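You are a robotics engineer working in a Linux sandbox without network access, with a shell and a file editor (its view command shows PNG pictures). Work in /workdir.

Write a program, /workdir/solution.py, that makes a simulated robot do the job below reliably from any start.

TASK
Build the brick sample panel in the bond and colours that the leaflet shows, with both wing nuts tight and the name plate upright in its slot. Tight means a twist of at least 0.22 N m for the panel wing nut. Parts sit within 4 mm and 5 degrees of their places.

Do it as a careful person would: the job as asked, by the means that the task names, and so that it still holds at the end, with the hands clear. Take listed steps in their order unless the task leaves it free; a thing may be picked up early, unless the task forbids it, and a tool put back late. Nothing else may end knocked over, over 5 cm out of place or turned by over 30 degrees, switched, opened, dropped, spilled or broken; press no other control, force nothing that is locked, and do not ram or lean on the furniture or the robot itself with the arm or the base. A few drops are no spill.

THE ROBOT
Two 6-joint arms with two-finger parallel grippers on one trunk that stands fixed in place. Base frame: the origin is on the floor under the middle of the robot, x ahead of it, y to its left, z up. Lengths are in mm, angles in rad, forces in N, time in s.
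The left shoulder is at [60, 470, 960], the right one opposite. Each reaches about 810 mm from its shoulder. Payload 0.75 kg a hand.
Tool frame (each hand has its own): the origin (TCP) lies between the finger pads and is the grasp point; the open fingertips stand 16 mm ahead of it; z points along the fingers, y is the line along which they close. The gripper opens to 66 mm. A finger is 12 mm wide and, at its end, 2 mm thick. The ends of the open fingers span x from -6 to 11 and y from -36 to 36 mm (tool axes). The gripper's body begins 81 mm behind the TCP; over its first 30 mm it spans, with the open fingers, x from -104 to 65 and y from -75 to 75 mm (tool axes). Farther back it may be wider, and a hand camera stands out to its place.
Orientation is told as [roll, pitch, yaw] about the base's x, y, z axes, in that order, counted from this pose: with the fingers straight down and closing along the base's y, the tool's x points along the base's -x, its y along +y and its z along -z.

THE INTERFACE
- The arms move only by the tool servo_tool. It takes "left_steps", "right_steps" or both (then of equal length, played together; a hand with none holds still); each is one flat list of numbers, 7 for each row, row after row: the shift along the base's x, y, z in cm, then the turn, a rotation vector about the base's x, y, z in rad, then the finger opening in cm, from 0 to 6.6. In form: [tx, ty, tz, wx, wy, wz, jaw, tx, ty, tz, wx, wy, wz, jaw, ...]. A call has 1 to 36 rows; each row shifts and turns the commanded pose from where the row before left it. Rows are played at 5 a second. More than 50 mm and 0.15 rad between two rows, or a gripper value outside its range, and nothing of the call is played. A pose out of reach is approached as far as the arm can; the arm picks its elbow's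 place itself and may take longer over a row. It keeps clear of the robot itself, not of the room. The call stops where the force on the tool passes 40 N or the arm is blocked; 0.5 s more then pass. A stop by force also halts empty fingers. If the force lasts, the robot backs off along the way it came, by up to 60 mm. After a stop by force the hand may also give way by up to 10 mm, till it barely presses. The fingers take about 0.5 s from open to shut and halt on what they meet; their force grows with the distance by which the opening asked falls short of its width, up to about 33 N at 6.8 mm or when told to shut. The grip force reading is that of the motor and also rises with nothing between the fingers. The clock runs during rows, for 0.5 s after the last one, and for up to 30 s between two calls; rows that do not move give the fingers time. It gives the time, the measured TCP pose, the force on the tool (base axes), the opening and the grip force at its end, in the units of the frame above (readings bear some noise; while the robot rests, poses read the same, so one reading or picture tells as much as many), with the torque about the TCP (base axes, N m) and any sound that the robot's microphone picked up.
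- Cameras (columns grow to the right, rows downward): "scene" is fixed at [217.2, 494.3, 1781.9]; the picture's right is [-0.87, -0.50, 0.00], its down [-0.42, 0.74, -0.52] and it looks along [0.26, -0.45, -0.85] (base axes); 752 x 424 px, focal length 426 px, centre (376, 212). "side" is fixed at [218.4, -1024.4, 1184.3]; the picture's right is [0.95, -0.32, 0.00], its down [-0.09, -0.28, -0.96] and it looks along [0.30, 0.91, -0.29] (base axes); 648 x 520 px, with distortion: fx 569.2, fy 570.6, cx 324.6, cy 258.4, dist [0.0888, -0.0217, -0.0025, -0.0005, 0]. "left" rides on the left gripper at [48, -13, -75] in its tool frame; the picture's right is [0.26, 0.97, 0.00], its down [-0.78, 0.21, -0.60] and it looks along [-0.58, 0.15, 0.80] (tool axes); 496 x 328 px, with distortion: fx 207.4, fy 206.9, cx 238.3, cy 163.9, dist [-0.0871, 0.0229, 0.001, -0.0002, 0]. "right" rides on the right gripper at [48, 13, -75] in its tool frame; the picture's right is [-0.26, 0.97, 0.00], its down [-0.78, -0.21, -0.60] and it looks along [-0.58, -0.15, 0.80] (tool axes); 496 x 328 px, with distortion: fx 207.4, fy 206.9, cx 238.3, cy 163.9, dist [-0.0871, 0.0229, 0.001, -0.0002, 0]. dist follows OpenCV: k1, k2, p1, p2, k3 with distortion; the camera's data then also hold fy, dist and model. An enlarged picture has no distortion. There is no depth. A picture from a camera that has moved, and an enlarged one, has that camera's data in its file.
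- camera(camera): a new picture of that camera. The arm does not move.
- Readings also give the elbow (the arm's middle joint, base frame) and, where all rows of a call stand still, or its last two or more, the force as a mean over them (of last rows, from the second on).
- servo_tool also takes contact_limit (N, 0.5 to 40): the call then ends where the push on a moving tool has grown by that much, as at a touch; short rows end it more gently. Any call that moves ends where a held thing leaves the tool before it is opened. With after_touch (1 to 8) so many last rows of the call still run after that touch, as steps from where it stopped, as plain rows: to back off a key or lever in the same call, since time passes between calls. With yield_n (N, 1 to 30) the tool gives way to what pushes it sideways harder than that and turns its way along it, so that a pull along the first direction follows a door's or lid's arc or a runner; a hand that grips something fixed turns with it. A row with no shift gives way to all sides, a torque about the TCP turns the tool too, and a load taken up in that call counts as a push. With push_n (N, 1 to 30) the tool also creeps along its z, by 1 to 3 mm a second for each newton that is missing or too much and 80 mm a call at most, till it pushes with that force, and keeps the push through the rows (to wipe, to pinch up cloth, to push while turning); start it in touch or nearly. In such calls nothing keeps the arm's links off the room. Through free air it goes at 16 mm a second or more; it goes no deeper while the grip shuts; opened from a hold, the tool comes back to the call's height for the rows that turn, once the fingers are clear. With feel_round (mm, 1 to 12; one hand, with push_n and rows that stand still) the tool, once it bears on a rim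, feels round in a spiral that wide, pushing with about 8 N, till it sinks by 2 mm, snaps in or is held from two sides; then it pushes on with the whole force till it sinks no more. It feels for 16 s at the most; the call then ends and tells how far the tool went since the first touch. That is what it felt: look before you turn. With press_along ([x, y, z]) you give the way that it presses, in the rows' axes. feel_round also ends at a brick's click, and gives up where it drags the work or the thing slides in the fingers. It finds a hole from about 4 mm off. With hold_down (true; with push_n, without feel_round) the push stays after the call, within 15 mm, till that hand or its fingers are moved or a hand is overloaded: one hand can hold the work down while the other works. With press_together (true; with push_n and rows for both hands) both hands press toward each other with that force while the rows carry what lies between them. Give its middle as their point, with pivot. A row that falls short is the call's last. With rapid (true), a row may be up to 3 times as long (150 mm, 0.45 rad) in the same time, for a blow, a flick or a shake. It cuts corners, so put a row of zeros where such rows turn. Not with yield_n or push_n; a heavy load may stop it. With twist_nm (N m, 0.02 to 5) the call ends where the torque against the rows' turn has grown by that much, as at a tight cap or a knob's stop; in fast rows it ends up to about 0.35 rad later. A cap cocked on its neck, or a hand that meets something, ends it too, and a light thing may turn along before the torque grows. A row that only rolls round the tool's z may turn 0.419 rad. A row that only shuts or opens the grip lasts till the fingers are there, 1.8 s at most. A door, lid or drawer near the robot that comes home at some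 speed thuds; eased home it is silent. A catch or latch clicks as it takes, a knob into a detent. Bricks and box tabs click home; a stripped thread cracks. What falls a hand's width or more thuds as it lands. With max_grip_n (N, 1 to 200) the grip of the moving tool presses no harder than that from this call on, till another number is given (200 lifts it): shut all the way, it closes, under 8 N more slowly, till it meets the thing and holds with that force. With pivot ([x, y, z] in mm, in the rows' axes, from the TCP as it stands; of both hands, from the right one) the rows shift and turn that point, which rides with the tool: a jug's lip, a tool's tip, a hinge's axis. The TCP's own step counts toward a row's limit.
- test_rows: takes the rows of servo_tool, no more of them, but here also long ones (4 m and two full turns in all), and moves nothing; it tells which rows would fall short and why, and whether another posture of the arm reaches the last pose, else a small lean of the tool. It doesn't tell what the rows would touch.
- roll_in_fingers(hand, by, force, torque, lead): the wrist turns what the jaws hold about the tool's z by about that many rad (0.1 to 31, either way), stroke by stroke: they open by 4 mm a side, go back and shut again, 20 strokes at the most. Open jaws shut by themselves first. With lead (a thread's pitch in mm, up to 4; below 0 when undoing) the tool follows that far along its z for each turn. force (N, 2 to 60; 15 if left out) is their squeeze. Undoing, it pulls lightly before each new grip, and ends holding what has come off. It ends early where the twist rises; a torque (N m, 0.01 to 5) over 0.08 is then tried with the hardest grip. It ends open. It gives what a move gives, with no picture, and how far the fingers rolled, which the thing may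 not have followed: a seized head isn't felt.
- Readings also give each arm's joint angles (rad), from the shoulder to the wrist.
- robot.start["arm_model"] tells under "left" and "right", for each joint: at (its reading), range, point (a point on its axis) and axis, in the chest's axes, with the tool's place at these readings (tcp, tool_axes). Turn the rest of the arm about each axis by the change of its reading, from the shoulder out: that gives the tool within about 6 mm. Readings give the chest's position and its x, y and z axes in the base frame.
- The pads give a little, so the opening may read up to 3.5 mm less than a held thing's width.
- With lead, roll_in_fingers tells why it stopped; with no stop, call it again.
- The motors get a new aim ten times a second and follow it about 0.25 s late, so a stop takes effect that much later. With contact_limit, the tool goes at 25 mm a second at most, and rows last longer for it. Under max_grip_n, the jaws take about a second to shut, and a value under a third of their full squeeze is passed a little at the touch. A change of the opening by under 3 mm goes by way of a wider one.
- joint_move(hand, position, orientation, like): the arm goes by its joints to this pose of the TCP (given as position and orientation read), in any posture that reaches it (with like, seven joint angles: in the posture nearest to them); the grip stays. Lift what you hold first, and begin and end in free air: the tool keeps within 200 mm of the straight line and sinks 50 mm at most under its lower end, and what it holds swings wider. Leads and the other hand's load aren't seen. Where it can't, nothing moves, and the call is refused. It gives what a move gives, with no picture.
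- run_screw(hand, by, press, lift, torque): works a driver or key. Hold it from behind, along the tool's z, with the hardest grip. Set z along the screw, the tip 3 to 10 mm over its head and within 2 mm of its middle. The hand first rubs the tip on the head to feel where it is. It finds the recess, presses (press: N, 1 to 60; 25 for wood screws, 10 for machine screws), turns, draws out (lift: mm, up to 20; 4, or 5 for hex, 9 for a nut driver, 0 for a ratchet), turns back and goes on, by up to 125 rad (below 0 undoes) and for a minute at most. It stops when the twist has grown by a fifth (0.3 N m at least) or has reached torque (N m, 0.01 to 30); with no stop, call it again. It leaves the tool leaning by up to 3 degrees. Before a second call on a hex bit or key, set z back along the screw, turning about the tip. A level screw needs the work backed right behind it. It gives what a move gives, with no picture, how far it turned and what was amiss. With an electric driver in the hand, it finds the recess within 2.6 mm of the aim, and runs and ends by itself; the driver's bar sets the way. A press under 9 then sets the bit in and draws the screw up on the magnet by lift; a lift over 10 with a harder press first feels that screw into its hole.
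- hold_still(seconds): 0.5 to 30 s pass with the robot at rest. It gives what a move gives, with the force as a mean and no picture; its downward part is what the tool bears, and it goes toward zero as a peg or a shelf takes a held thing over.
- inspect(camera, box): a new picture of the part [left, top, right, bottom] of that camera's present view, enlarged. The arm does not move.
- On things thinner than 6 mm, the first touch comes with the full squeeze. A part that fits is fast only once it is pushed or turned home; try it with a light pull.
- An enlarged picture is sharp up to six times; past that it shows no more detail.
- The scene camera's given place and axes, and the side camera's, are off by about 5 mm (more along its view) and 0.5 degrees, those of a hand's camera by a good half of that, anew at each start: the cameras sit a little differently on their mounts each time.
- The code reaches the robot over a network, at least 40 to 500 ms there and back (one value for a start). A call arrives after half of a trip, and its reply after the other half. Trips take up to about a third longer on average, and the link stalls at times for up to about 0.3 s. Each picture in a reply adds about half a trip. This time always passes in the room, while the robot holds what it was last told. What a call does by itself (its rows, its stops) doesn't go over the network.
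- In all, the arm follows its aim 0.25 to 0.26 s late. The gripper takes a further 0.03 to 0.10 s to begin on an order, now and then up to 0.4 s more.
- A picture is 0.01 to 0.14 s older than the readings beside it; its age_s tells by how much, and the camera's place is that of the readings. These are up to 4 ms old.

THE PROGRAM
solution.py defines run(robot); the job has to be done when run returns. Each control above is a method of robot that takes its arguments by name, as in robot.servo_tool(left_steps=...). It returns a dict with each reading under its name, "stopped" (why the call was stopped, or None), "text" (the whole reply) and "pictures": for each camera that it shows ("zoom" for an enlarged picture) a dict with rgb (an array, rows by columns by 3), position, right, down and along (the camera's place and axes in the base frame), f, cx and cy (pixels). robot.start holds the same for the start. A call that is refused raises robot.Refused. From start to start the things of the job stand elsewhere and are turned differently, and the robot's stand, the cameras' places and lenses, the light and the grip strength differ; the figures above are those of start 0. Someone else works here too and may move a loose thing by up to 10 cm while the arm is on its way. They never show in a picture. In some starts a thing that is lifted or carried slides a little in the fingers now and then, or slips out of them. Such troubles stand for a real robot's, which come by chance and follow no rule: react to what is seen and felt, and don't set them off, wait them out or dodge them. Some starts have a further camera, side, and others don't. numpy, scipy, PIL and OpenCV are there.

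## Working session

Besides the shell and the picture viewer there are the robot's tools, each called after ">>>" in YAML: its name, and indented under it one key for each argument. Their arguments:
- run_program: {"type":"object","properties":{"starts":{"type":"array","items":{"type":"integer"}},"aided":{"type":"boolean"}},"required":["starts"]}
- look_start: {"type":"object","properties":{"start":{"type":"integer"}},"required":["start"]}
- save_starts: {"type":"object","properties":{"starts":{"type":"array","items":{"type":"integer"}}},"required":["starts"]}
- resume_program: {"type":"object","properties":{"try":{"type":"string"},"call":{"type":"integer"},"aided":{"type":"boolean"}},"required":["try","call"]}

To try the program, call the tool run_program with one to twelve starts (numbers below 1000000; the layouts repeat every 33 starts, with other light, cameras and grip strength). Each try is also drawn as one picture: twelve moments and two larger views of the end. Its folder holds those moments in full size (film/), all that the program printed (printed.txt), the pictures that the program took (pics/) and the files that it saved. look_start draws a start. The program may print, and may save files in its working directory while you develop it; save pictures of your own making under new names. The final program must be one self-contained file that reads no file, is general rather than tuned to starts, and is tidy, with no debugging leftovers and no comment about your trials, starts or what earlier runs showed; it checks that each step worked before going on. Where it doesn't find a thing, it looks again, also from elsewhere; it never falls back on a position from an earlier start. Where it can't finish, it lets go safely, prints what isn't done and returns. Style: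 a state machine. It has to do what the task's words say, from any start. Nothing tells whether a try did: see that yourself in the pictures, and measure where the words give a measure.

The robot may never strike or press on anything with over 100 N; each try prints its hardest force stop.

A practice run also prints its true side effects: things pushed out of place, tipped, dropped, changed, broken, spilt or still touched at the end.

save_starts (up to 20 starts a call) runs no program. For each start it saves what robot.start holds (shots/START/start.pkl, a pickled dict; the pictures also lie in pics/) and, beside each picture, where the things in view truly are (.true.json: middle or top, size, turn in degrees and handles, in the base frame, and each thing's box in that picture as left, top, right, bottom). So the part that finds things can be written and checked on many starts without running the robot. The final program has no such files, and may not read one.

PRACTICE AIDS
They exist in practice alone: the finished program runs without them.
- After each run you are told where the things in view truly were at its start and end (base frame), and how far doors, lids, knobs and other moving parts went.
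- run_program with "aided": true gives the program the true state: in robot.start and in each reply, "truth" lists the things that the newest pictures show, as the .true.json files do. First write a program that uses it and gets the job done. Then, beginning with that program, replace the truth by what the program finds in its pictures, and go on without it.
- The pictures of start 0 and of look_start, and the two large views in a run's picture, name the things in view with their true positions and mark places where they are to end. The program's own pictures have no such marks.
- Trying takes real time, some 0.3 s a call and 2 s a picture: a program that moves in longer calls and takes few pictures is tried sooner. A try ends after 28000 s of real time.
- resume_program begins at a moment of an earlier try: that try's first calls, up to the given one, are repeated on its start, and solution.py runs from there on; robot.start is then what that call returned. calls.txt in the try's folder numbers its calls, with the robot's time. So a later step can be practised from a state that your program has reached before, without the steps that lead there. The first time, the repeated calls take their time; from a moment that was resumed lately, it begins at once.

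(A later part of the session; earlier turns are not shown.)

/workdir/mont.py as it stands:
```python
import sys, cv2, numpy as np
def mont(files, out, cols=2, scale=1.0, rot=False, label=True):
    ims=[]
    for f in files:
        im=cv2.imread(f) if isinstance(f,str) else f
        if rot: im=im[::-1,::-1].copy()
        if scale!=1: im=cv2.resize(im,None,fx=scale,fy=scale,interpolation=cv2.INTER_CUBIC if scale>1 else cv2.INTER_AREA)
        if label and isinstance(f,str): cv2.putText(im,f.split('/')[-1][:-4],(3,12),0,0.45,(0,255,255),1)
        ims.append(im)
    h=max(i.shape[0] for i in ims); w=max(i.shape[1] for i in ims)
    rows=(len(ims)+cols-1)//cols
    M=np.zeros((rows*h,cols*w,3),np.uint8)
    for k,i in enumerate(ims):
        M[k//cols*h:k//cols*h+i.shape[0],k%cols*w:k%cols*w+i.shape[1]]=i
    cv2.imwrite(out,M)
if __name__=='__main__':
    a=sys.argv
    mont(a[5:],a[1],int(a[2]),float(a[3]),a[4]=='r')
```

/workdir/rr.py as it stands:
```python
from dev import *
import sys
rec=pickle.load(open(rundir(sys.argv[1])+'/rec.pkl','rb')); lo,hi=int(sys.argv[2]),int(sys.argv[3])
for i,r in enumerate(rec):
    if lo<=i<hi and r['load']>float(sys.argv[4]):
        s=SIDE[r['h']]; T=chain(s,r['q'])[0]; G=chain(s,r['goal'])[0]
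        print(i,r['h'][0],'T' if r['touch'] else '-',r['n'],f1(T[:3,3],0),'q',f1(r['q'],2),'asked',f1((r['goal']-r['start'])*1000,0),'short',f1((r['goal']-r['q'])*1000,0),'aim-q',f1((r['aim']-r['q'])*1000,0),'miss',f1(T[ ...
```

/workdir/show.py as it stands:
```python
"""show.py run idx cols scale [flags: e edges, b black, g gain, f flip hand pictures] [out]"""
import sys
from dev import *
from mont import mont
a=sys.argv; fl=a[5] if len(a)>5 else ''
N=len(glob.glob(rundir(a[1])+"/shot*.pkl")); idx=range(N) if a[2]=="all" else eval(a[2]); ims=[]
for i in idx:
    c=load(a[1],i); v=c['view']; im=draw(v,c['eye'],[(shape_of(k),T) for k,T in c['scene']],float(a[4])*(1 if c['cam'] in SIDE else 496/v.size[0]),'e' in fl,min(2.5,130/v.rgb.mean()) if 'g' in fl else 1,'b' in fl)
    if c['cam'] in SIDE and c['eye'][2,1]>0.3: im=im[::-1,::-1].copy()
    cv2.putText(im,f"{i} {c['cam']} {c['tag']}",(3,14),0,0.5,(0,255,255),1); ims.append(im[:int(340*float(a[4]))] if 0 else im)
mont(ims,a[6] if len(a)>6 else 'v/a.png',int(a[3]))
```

View /workdir/v/a.png

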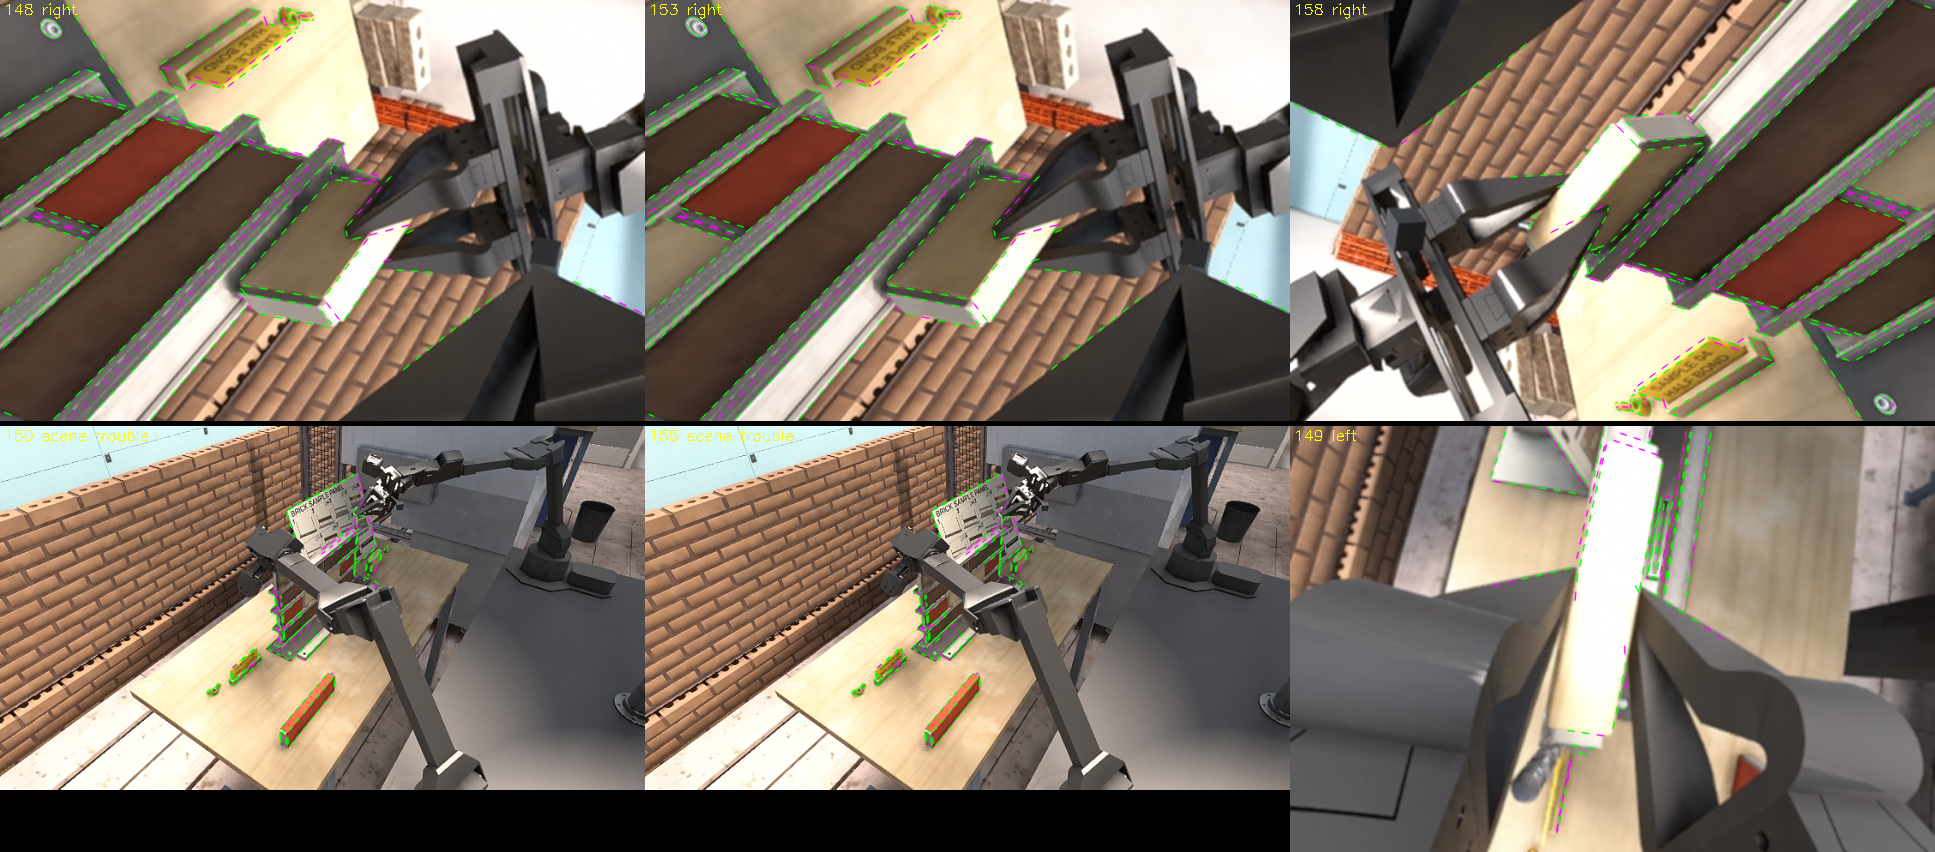

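```bash
cd /workdir; sed -n 603,715p runs/051_start21/log.txt | cut -c1-200 | grep -v '^ '; python3 rr.py 051 300 370 0.1
```

```text
#540 928s pick rail left [505.4 -14.6 740.4] z [0.0 -0.5 -0.9] skew 0.0
#542 936s look 183 left q0.65 n183 x1.3 hand[0.1 0.4 -0.7][0.0 0.1 0.1]
#542 936s located rail [8.0]
#542 936s confirm 0.8 grey
#542 936s seen rail est [505.8 -15.8 746.9] yaw 0.7 tilt 0.2
#544 938s look 184 left q0.63 n178 x1.3 hand[0.6 0.4 -0.4][0.0 -0.0 0.1]
#546 941s miss [-0.8 0.2 -1.0]
#547 943s shut left [504.9 35.5 755.3] q [0.64 1.02 1.02 0.62 0.84 1.85] F [-5.0 2.9 1.6] M [-0.19 -0.04 0.07] gap 26.8 22.3
#553 957s look 185 left q0.61 n220 x2.0 hand[-0.7 0.0 1.0][-0.0 0.1 -0.1] rail[-0.7 0.0 0.2][-1.3 0.3 0.2] m0.66
#554 957s look 186 right q0.53 n316 x2.0 hand[-0.1 0.1 -0.2][-0.1 0.1 0.0] rail[0.1 0.0 -1.1][0.9 -1.1 -0.1] m0.61
#555 957s look 187 scene q0.53 n478 x1.1 rail[0.1 0.1 0.0][0.2 0.1 -0.0] m0.58
#555 957s shown rail est [480.1 -17.8 970.3] yaw -0.0 tilt 1.3
#557 961s look 188 right q0.54 n318 x0.9 hand[0.1 -0.2 0.0][-0.0 -0.0 -0.0] rail[-0.0 -0.0 -0.2][0.0 0.3 0.0] m0.57
#560 966s miss [1.0 -1.0 1.2]
#561 966s look 189 left q0.61 n205 x2.2 hand[0.2 -0.0 1.0][-0.0 -0.1 -0.0] rail[0.2 -0.1 1.0][-0.1 -0.1 0.0] m0.60
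#562 968s shut right [463.1 -19.2 974.6] q [1.03 0.59 1.74 -2.18 1.02 0.96] F [-1.9 -4.1 2.3] M [0.03 -0.09 0.04] gap 12.5 22.1
#565 971s look 190 left q0.56 n251 x1.7 hand[-0.5 0.1 0.1][0.0 0.1 -0.1] rail[0.0 -0.5 0.4][-1.3 0.2 0.2] m0.50
#566 971s look 191 right q0.53 n296 x2.7 hand[-0.4 0.2 -0.3][0.0 0.0 0.0] rail[0.3 -1.2 -1.1][1.1 -0.2 0.1] m0.57
#566 971s taken rail est [480.2 -19.3 970.8] yaw 0.3 tilt 1.2
#566 971s STATE fit the rail on course 4
#570 983s look 192 left q0.48 n248 x2.4 hand[0.1 -0.8 0.8][-0.2 -0.1 0.0] rail[0.7 1.9 1.1][0.6 -0.0 -0.6] m0.46
#571 983s look 193 scene q0.48 n113 x0.9 rail[0.2 0.4 -0.4][0.2 0.2 0.4] m0.51
#571 983s holes [-2.7 2.0 29.9 -4.1 2.0 37.2]
#575 988s look 194 left q0.50 n282 x2.8 hand[0.4 0.3 -0.1][0.0 -0.0 0.0] rail[0.1 0.1 2.2][0.3 -0.4 -0.1] m0.53
#576 988s look 195 scene q0.51 n126 x0.8 rail[-0.0 0.1 -0.3][0.1 0.2 0.0] m0.58
#576 988s holes [1.5 -0.8 10.5 1.1 -0.6 20.3]
#581 995s look 196 left q0.47 n270 x3.0 hand[-0.1 -0.2 0.5][-0.1 -0.0 0.0] rail[-0.4 0.1 -1.2][1.8 -0.0 0.1] m0.53
#581 995s holes [-0.3 -0.0 -1.1 0.1 -0.0 0.1]
#583 997s look 197 left q0.53 n292 x1.4 hand[-0.2 -0.2 -0.2][0.0 0.1 -0.0] rail[-0.1 -0.0 -0.6][0.0 0.2 0.0] m0.58
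#583 997s holes [1.0 -1.2 -0.5 -0.6 -1.2 1.7]
#585 999s look 198 left q0.50 n285 x2.0 hand[-0.1 0.0 0.2][-0.0 -0.0 -0.0] rail[-0.2 0.1 -1.0][-0.1 0.0 0.0] m0.55
#585 999s holes [1.3 1.6 1.7 1.7 1.6 1.6]
#587 1001s look 199 left q0.49 n274 x1.7 hand[-0.1 0.0 -0.5][0.0 0.1 -0.0] rail[0.1 -0.5 0.5][0.3 0.0 0.1] m0.57
#587 1001s holes [-3.2 0.5 -0.5 1.2 0.5 0.3]
#589 1003s look 200 left q0.52 n289 x1.7 hand[-0.1 0.0 0.2][-0.0 -0.0 0.0] rail[-0.1 0.4 0.2][-0.0 -0.1 -0.0] m0.55
#589 1003s holes [1.4 -0.0 2.6 0.8 -0.0 2.7]
#591 1005s look 201 left q0.51 n292 x1.5 hand[0.0 -0.0 0.0][-0.0 -0.0 0.0] rail[-0.2 0.2 0.0][0.1 0.1 0.0] m0.55
#591 1005s holes [-0.3 0.3 0.7 0.7 0.3 0.3]
#591 1005s TROUBLE 0_job.py", line 17, in run
lib.Trouble: a hole of the rail does not go on its rod

#592 1005s snap 202 scene trouble
#592 1005s STATE recover the rail on course 4
#592 1005s STATE choose the rail on course 4
#592 1005s STATE fit the rail on course 4
#596 1012s look 203 left q0.50 n246 x1.4 hand[0.6 -0.1 1.2][-0.2 -0.1 0.1] rail[0.8 0.3 -0.4][-0.0 0.1 0.1] m0.53
#597 1012s look 204 scene q0.49 n86 x0.6 rail[0.1 0.2 0.1][-0.0 0.2 0.2] m0.54
#597 1012s holes [1.5 0.8 28.5 3.5 1.0 42.2]
#601 1017s look 205 left q0.49 n261 x3.1 hand[-0.5 -0.6 -1.1][0.0 0.2 -0.1] rail[0.1 -0.0 -0.0][0.0 -0.0 -0.0] m0.54
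#602 1017s look 206 scene q0.51 n102 x0.6 rail[-0.2 0.1 -0.1][0.1 0.1 0.0] m0.57
#602 1017s holes [-0.8 1.8 12.1 0.8 2.0 23.8]
#607 1024s look 207 left q0.50 n236 x2.8 hand[0.0 -0.1 1.0][-0.0 -0.1 -0.0] rail[0.0 0.4 -0.1][1.2 0.2 -0.1] m0.56
#607 1024s holes [0.8 0.8 -1.7 -0.7 0.8 3.2]
#609 1026s look 208 left q0.50 n233 x1.5 hand[-0.0 0.0 0.1][0.0 -0.0 -0.0] rail[0.1 -0.3 -0.7][0.1 0.1 -0.0] m0.56
#609 1026s holes [0.7 0.8 -1.9 -0.4 0.9 3.1]
#611 1028s look 209 left q0.50 n228 x0.9 hand[0.1 0.1 0.3][-0.0 -0.0 0.0] rail[0.2 -0.1 -0.1][0.2 0.0 -0.0] m0.56
#611 1028s holes [0.6 0.0 -2.2 -0.9 0.0 2.7]
#613 1030s look 210 left q0.50 n228 x1.7 hand[-0.1 0.0 -0.5][0.0 0.1 0.0] rail[-0.2 0.6 -0.5][-0.0 0.0 -0.0] m0.56
#613 1030s holes [0.8 -0.7 -2.2 -1.0 -0.7 2.5]
#615 1032s look 211 left q0.49 n224 x1.8 hand[0.0 0.0 0.0][-0.0 -0.0 0.0] rail[0.7 -1.0 0.8][0.4 -0.1 -0.1] m0.57
#615 1032s holes [-0.5 -1.0 -0.9 0.2 -0.9 1.6]
#617 1034s look 212 left q0.50 n244 x1.6 hand[0.0 -0.0 0.0][-0.0 0.0 0.0] rail[0.1 0.3 -0.4][-0.2 0.2 -0.2] m0.56
#617 1034s holes [-0.3 0.9 5.2 -1.1 0.9 5.5]
#617 1034s TROUBLE 0_job.py", line 17, in run
lib.Trouble: a hole of the rail does not go on its rod

#618 1034s snap 213 scene trouble
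#618 1034s STATE recover the rail on course 4
#618 1034s STATE choose the rail on course 4
#618 1034s STATE fit the rail on course 4
#622 1041s look 214 left q0.50 n200 x1.2 hand[-0.0 0.2 -0.0][-0.1 0.1 0.1] rail[0.8 -1.2 0.2][0.0 0.1 -0.3] m0.52
#623 1041s look 215 scene q0.51 n111 x1.1 rail[-1.2 0.2 0.6][-0.1 0.2 -0.1] m0.52
#623 1041s holes [0.5 -1.0 28.8 -1.9 -0.8 40.6]
#627 1046s look 216 left q0.48 n196 x1.2 hand[0.1 0.2 -0.0][-0.0 0.0 0.0] rail[-0.3 0.5 -0.9][-0.1 0.0 0.1] m0.53
#628 1046s look 217 scene q0.52 n119 x1.8 rail[-0.4 0.1 -0.4][0.1 0.1 -0.0] m0.57
#628 1046s holes [-0.2 0.6 2.9 -0.3 0.9 19.1]
#633 1053s look 218 left q0.49 n179 x2.1 hand[-0.4 -0.4 -0.5][-0.0 0.1 -0.1] rail[-0.2 0.4 -0.8][-0.2 0.1 -0.0] m0.55
#633 1053s holes [0.2 -1.1 -10.7 0.2 -0.8 5.5]
#635 1055s look 219 left q0.51 n177 x1.5 hand[0.0 0.0 0.5][-0.0 -0.1 0.0] rail[-0.2 0.4 0.9][-0.2 -0.3 0.2] m0.54
#636 1055s look 220 scene q0.49 n134 x0.5 rail[0.0 0.1 -0.1][0.0 0.1 0.1] m0.54
#636 1055s holes [1.7 -1.3 -13.7 0.4 -1.2 -8.9]
#637 1058s low right [604.4 -7.0 1014.7] q [0.80 0.77 1.21 -2.16 0.63 0.68] F [5.4 4.9 -5.4] M [0.01 -0.08 -0.05] gap 12.5 21.7
#637 1058s  rail est [623.2 -5.5 1013.9] yaw 0.6 tilt 0.5
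#639 1063s STATE check the rail on course 4
#640 1063s look 221 left q0.51 n138 x1.0 hand[0.0 0.0 0.1][0.0 -0.0 -0.0]
#641 1063s look 222 right q0.66 n170 x1.6 hand[0.1 -0.5 -0.3][0.0 0.0 -0.1]
#641 1063s seated rail est [623.1 -5.7 1003.2] yaw 0.5 tilt 0.6
#641 1063s rel [0.5 -0.4 0.7] [-0.0 -0.4 0.0] 0.68
#641 1063s MARK  real 1270s
#641 1063s STATE choose the name plate
#641 1063s STATE fetch the name plate
306 r - 7 [615 -32 1051] q [0.81 0.71 1.17 -2.02 0.59 0.57] asked [-224 130 -594 193 -441 -423] short [-5 13 -28 24 -11 -27] aim-q [-2 -2 -47 19 1 -24] miss [-4.7 -0.4 -0.4] F [-6 -6 -2] sh 10.8
307 r - 1 [617 -35 1026] q [0.81 0.74 1.20 -2.08 0.61 0.64] asked [-8 26 17 -56 8 53] short [-1 0 -14 8 -4 -15] aim-q [-4 -10 -12 -2 4 -11] miss [-1.6 -0.6 -5.0] F [2 0 -1] sh 10.9
308 r - 1 [619 -35 1027] q [0.80 0.74 1.19 -2.07 0.60 0.62] asked [-1 0 -14 8 -4 -15] short [3 -2 -4 -2 4 4] aim-q [-0 -22 -30 -1 1 -0] miss [0.8 -1.3 -3.7] F [-3 -3 -2] sh 10.9
309 r - 1 [620 -35 1031] q [0.80 0.74 1.19 -2.09 0.61 0.64] asked [3 -2 -4 -2 4 4] short [3 -2 -0 15 -3 -15] aim-q [4 -51 -27 7 4 -14] miss [1.2 -1.0 0.5] F [3 3 -5] sh 10.9
310 r - 1 [617 -34 1029] q [0.81 0.74 1.19 -2.06 0.60 0.61] asked [3 -2 2 21 -7 -24] short [-1 3 -3 -7 -1 9] aim-q [1 -47 -6 -4 -3 3] miss [-0.9 -0.2 0.2] F [2 2 -4] sh 10.9
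311 r - 1 [618 -33 1029] q [0.81 0.74 1.19 -2.07 0.60 0.62] asked [-1 3 -3 -7 -1 9] short [-1 -2 2 4 -1 -3] aim-q [-3 -12 -26 -2 -0 -2] miss [-0.4 1.2 -0.0] F [-5 -5 -1] sh 10.9
312 r - 1 [617 -33 1025] q [0.81 0.74 1.19 -2.05 0.59 0.61] asked [-1 -2 2 4 -1 -3] short [-1 -2 -2 -12 6 9] aim-q [-4 -51 -6 -10 7 5] miss [-0.9 1.0 -4.1] F [5 5 -4] sh 10.9
313 r T 2 [619 -34 1017] q [0.80 0.76 1.19 -2.08 0.61 0.65] asked [-1 15 8 -43 20 44] short [1 1 3 -13 6 7] aim-q [-2 -10 -1 -20 13 8] miss [0.4 -0.1 -0.0] F [1 0 1] sh 10.9
314 r T 1 [619 -35 1019] q [0.80 0.76 1.19 -2.09 0.62 0.64] asked [0 1 0 -12 7 4] short [0 1 0 -7 -2 6] aim-q [-2 -20 -10 -13 4 8] miss [0.4 -1.0 0.4] F [-2 -2 -1] sh 10.9
315 r T 1 [621 -33 1021] q [0.80 0.76 1.18 -2.09 0.61 0.65] asked [2 1 -2 -7 -4 6] short [2 -7 16 -7 1 4] aim-q [3 -17 -11 -14 -1 6] miss [2.3 0.4 1.8] F [-5 -5 -1] sh 11.0
316 r T 1 [618 -33 1019] q [0.80 0.75 1.20 -2.10 0.61 0.66] asked [-1 -15 29 -21 1 19] short [-1 -5 8 -9 6 9] aim-q [0 -54 4 -16 5 10] miss [0.4 1.6 -1.1] F [7 6 -5] sh 10.9
317 r T 1 [620 -34 1021] q [0.80 0.76 1.18 -2.09 0.62 0.65] asked [-0 2 -3 6 9 -6] short [-0 -5 11 -1 -3 4] aim-q [0 -16 -16 -2 4 1] miss [1.1 0.8 1.6] F [-5 -5 -2] sh 11.0
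318 r T 1 [619 -34 1019] q [0.80 0.76 1.19 -2.09 0.61 0.65] asked [-1 -8 17 -8 -4 12] short [-1 -6 11 -9 1 10] aim-q [0 -56 7 -16 -1 11] miss [0.9 1.2 -0.3] F [7 7 -6] sh 11.0
320 r - 3 [620 -33 1053] q [0.80 0.72 1.14 -1.96 0.56 0.45] asked [1 -40 -39 129 -43 -180] short [1 -1 11 -9 6 14] aim-q [3 -50 -17 -9 3 12] miss [1.2 0.7 3.1] F [-0 0 -6] sh 10.9
321 r - 1 [619 -34 1030] q [0.81 0.74 1.18 -2.03 0.59 0.55] asked [4 21 40 -82 38 97] short [2 -2 2 -7 7 6] aim-q [4 -12 0 -16 14 10] miss [0.9 -0.2 -1.4] F [1 0 -0] sh 10.9
322 r - 1 [617 -35 1030] q [0.81 0.74 1.18 -2.03 0.61 0.55] asked [2 -2 2 -7 7 6] short [-1 0 -5 -0 -5 1] aim-q [1 -50 -6 -10 4 6] miss [-0.5 -0.7 -1.2] F [7 7 -4] sh 10.9
323 r - 1 [618 -32 1036] q [0.81 0.74 1.17 -2.04 0.60 0.55] asked [-1 0 -5 -0 -5 1] short [-1 0 9 6 2 -1] aim-q [1 -40 -16 -3 1 3] miss [0.1 1.8 4.9] F [-1 -2 -3] sh 10.9
324 r - 1 [617 -34 1031] q [0.81 0.74 1.18 -2.04 0.60 0.55] asked [-1 1 9 3 3 -1] short [-1 2 -5 4 -1 -2] aim-q [1 -39 -6 0 7 2] miss [-0.8 0.0 -0.3] F [5 5 -4] sh 10.9
325 r - 1 [618 -34 1032] q [0.81 0.74 1.18 -2.03 0.60 0.55] asked [-1 2 -5 4 -1 -2] short [-1 1 0 -3 -1 -1] aim-q [1 -10 -24 -6 -2 1] miss [-0.3 0.0 0.6] F [-5 -6 -2] sh 10.9
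326 r - 1 [618 -33 1033] q [0.81 0.74 1.17 -2.03 0.60 0.55] asked [-1 1 0 -3 -1 -1] short [-1 -1 5 -3 1 3] aim-q [1 -23 -13 -13 0 6] miss [0.1 0.9 1.2] F [-1 -3 -2] sh 10.9
327 r T 4 [618 -34 1020] q [0.81 0.76 1.19 -2.07 0.62 0.59] asked [-1 15 16 -35 14 38] short [-1 -2 2 0 -2 -7] aim-q [1 -13 -0 -10 7 -1] miss [-0.0 0.3 -0.2] F [2 0 1] sh 10.9
328 r T 1 [618 -33 1020] q [0.81 0.76 1.19 -2.07 0.62 0.59] asked [-2 -6 9 -8 -2 1] short [-2 -6 9 -3 -2 -1] aim-q [-4 -56 7 -13 -2 5] miss [0.3 1.6 0.2] F [5 6 -4] sh 10.9
329 r T 1 [617 -34 1020] q [0.81 0.75 1.19 -2.07 0.62 0.59] asked [-3 -10 16 -10 -3 7] short [-3 -7 11 -11 -3 10] aim-q [-5 -57 9 -22 -3 15] miss [0.2 1.7 -0.6] F [7 6 -5] sh 10.9
330 r T 1 [618 -35 1020] q [0.81 0.75 1.20 -2.07 0.62 0.59] asked [-3 -8 14 -15 -3 13] short [-1 -4 9 -14 -1 10] aim-q [-3 -54 7 -24 -1 16] miss [0.8 0.3 -0.3] F [7 8 -4] sh 10.9
331 r T 1 [617 -35 1020] q [0.81 0.75 1.20 -2.10 0.61 0.61] asked [-0 -5 8 -15 -2 11] short [1 -4 1 8 0 -8] aim-q [-0 -53 -1 -2 0 -3] miss [0.4 0.5 -1.2] F [6 7 -5] sh 10.9
332 r T 1 [616 -33 1025] q [0.81 0.74 1.20 -2.08 0.61 0.61] asked [3 1 -5 15 -0 -15] short [-0 5 3 3 1 -7] aim-q [2 -36 -21 -1 3 -5] miss [-0.1 0.4 4.7] F [-2 -2 -4] sh 10.9
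334 r - 2 [616 -34 1052] q [0.81 0.70 1.17 -2.00 0.57 0.48] asked [-2 -36 -27 99 -44 -149] short [1 3 -6 14 -1 -21] aim-q [-1 -47 -30 10 -2 -19] miss [-0.3 -0.4 0.6] F [0 2 -6] sh 10.8
335 r - 1 [616 -32 1029] q [0.81 0.73 1.19 -2.08 0.59 0.56] asked [-2 30 20 -75 19 81] short [-2 -0 -5 3 -0 -7] aim-q [-3 -11 -8 -5 8 -5] miss [-1.1 0.8 -2.1] F [1 1 0] sh 10.9
336 r - 1 [618 -32 1035] q [0.81 0.74 1.18 -2.06 0.59 0.55] asked [-2 -0 -5 3 -0 -7] short [-2 -2 13 -7 -2 9] aim-q [-4 -22 -13 -7 4 6] miss [0.6 1.4 4.1] F [-4 -4 -2] sh 10.9
337 r - 1 [618 -33 1031] q [0.80 0.74 1.19 -2.07 0.59 0.55] asked [-2 -2 13 -7 -2 9] short [0 -2 2 -2 -0 7] aim-q [-2 -51 -0 -10 -1 10] miss [0.5 -0.0 -0.7] F [6 6 -4] sh 10.9
338 r - 1 [618 -33 1031] q [0.80 0.73 1.19 -2.08 0.59 0.56] asked [-1 -3 1 -3 -1 6] short [1 -1 -2 7 1 -8] aim-q [-2 -51 -10 -2 4 -4] miss [0.0 0.1 -1.2] F [1 4 -5] sh 10.9
339 r - 1 [619 -33 1036] q [0.80 0.73 1.18 -2.06 0.58 0.54] asked [1 -1 -2 7 1 -8] short [1 -1 12 -10 4 15] aim-q [-1 -51 -11 -11 7 14] miss [1.2 0.7 3.3] F [-0 -1 -5] sh 10.9
340 r - 1 [619 -34 1035] q [0.80 0.73 1.18 -2.07 0.59 0.55] asked [1 -1 12 -10 4 15] short [1 1 5 -7 -3 11] aim-q [-1 -50 5 -16 5 16] miss [0.9 -0.9 2.5] F [6 6 -4] sh 10.9
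341 r T 4 [619 -35 1018] q [0.80 0.75 1.21 -2.11 0.60 0.60] asked [1 17 16 -39 11 46] short [3 0 -7 7 1 -13] aim-q [1 -11 -6 -3 9 -6] miss [0.4 -1.6 -2.7] F [1 2 1] sh 10.9
342 r T 2 [620 -36 1008] q [0.80 0.77 1.21 -2.15 0.63 0.67] asked [2 14 3 -42 24 75] short [2 -6 -1 -9 -1 7] aim-q [3 -17 -1 -19 7 14] miss [1.1 -1.8 -5.2] F [-1 -1 -1] sh 11.0
343 r T 1 [619 -35 1011] q [0.80 0.77 1.21 -2.16 0.63 0.68] asked [2 -5 -0 -8 -1 8] short [2 -3 -0 6 -1 -4] aim-q [3 -53 -3 -5 6 3] miss [0.8 -0.7 -1.5] F [5 5 -5] sh 11.0
```

```bash
cd /workdir; for r in 050 051; do echo == $r; grep -E "holes|STATE fit the rail|Trouble:" runs/$r*/log.txt | cut -c1-120 | head -60; done; ls runs | tail -30
```

```text
== 050
#99 200s STATE fit the rail on course 1
#106 215s holes [1.4 2.8 26.1 -1.5 3.0 38.6]
#111 220s holes [-0.9 -1.2 -1.0 -0.8 -0.8 15.2]
#116 227s holes [0.6 -0.9 -9.4 -0.8 -0.6 7.3]
#119 230s holes [-0.1 -0.5 -14.0 -0.2 -0.4 -8.8]
lib.Trouble: the half red has left the fingers
lib.Trouble: stopped in row 1 (left hand): the held thing left the tool; the commanded pose is now the measured one
#272 526s STATE fit the rail on course 2
#277 537s holes [0.3 -0.1 22.4 -0.8 0.2 36.3]
#282 543s holes [1.3 -0.9 7.3 -0.3 -0.7 21.0]
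#287 550s holes [1.0 -1.2 -6.7 -1.4 -0.9 8.7]
#290 552s holes [-0.1 -0.8 -14.6 -0.6 -0.8 -8.9]
lib.Trouble: the full brown is not between the fingers
lib.Trouble: no full brown comes within reach of the right hand
lib.Trouble: no full brown comes within reach of the right hand
lib.Trouble: no full brown comes within reach of the right hand
lib.Trouble: no full brown comes within reach of the right hand
== 051
#97 211s STATE fit the rail on course 1
#103 223s holes [2.0 0.4 26.0 0.5 0.6 39.8]
#106 226s holes [0.6 -0.6 5.6 -0.4 -0.3 20.0]
#108 229s holes [0.7 -0.1 -5.6 -1.9 0.1 7.6]
#111 231s holes [0.5 -1.0 -15.0 0.3 -1.0 -10.4]
#250 473s STATE fit the rail on course 2
#256 486s holes [2.3 2.5 31.3 0.8 2.7 42.7]
#261 491s holes [1.4 -1.1 4.4 -0.2 -0.7 22.3]
#266 498s holes [-1.0 -1.8 -1.4 -0.9 -1.8 2.3]
#268 500s holes [-0.6 2.8 -1.3 -1.5 2.9 6.8]
#270 502s holes [-0.3 -0.2 -0.7 -0.1 -0.1 7.4]
#272 504s holes [0.9 -0.6 -2.1 -0.1 -0.5 7.3]
#274 506s holes [1.4 -0.5 -2.4 -0.4 -0.4 7.9]
#276 508s holes [2.2 -0.9 -5.7 -0.6 -0.6 8.1]
#279 510s holes [0.1 -0.9 -18.2 -3.2 -0.5 -0.6]
#282 512s holes [0.6 -0.9 -11.3 1.3 -0.9 -6.1]
#366 653s STATE fit the rail on course 3
#372 665s holes [-0.6 1.8 24.3 0.0 2.1 38.8]
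#376 669s holes [-0.7 0.8 5.3 0.3 1.0 18.6]
#381 676s holes [0.9 0.3 -8.7 0.5 0.6 6.9]
#384 679s holes [0.0 -0.8 -15.2 1.4 -0.8 -11.6]
lib.Trouble: the half buff slip does not go into the channel
lib.Trouble: the half buff slip does not go into the channel
#566 971s STATE fit the rail on course 4
#571 983s holes [-2.7 2.0 29.9 -4.1 2.0 37.2]
#576 988s holes [1.5 -0.8 10.5 1.1 -0.6 20.3]
#581 995s holes [-0.3 -0.0 -1.1 0.1 -0.0 0.1]
#583 997s holes [1.0 -1.2 -0.5 -0.6 -1.2 1.7]
#585 999s holes [1.3 1.6 1.7 1.7 1.6 1.6]
#587 1001s holes [-3.2 0.5 -0.5 1.2 0.5 0.3]
#589 1003s holes [1.4 -0.0 2.6 0.8 -0.0 2.7]
#591 1005s holes [-0.3 0.3 0.7 0.7 0.3 0.3]
lib.Trouble: a hole of the rail does not go on its rod
#592 1005s STATE fit the rail on course 4
#597 1012s holes [1.5 0.8 28.5 3.5 1.0 42.2]
#602 1017s holes [-0.8 1.8 12.1 0.8 2.0 23.8]
#607 1024s holes [0.8 0.8 -1.7 -0.7 0.8 3.2]
#609 1026s holes [0.7 0.8 -1.9 -0.4 0.9 3.1]
#611 1028s holes [0.6 0.0 -2.2 -0.9 0.0 2.7]
#613 1030s holes [0.8 -0.7 -2.2 -1.0 -0.7 2.5]
#615 1032s holes [-0.5 -1.0 -0.9 0.2 -0.9 1.6]
#617 1034s holes [-0.3 0.9 5.2 -1.1 0.9 5.5]
lib.Trouble: a hole of the rail does not go on its rod
#618 1034s STATE fit the rail on course 4
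#623 1041s holes [0.5 -1.0 28.8 -1.9 -0.8 40.6]
#628 1046s holes [-0.2 0.6 2.9 -0.3 0.9 19.1]
#633 1053s holes [0.2 -1.1 -10.7 0.2 -0.8 5.5]
#636 1055s holes [1.7 -1.3 -13.7 0.4 -1.2 -8.9]
031_start0
032_start0
033_start0
034_start0
035_start2
036_start2
037_start0
038_start0
039_start0
040_start0
041_start0
042_start1
042_start11
042_start12
042_start14
042_start17
042_start4
042_start5
042_start6
042_start8
042_start9
043_start14
044_start34
045_start34
046_start34
047_start34
048_start38
049_start37
050_start20
051_start21
```

```bash
cd /workdir; python3 show.py 051 "[205,207,208,210,212,218]" 3 1.3 ""; cp v/a.png v/b.png; python3 show.py 051 "[196,197,199,207,210,218]" 3 1.3 e
```

```text
(no output)
```

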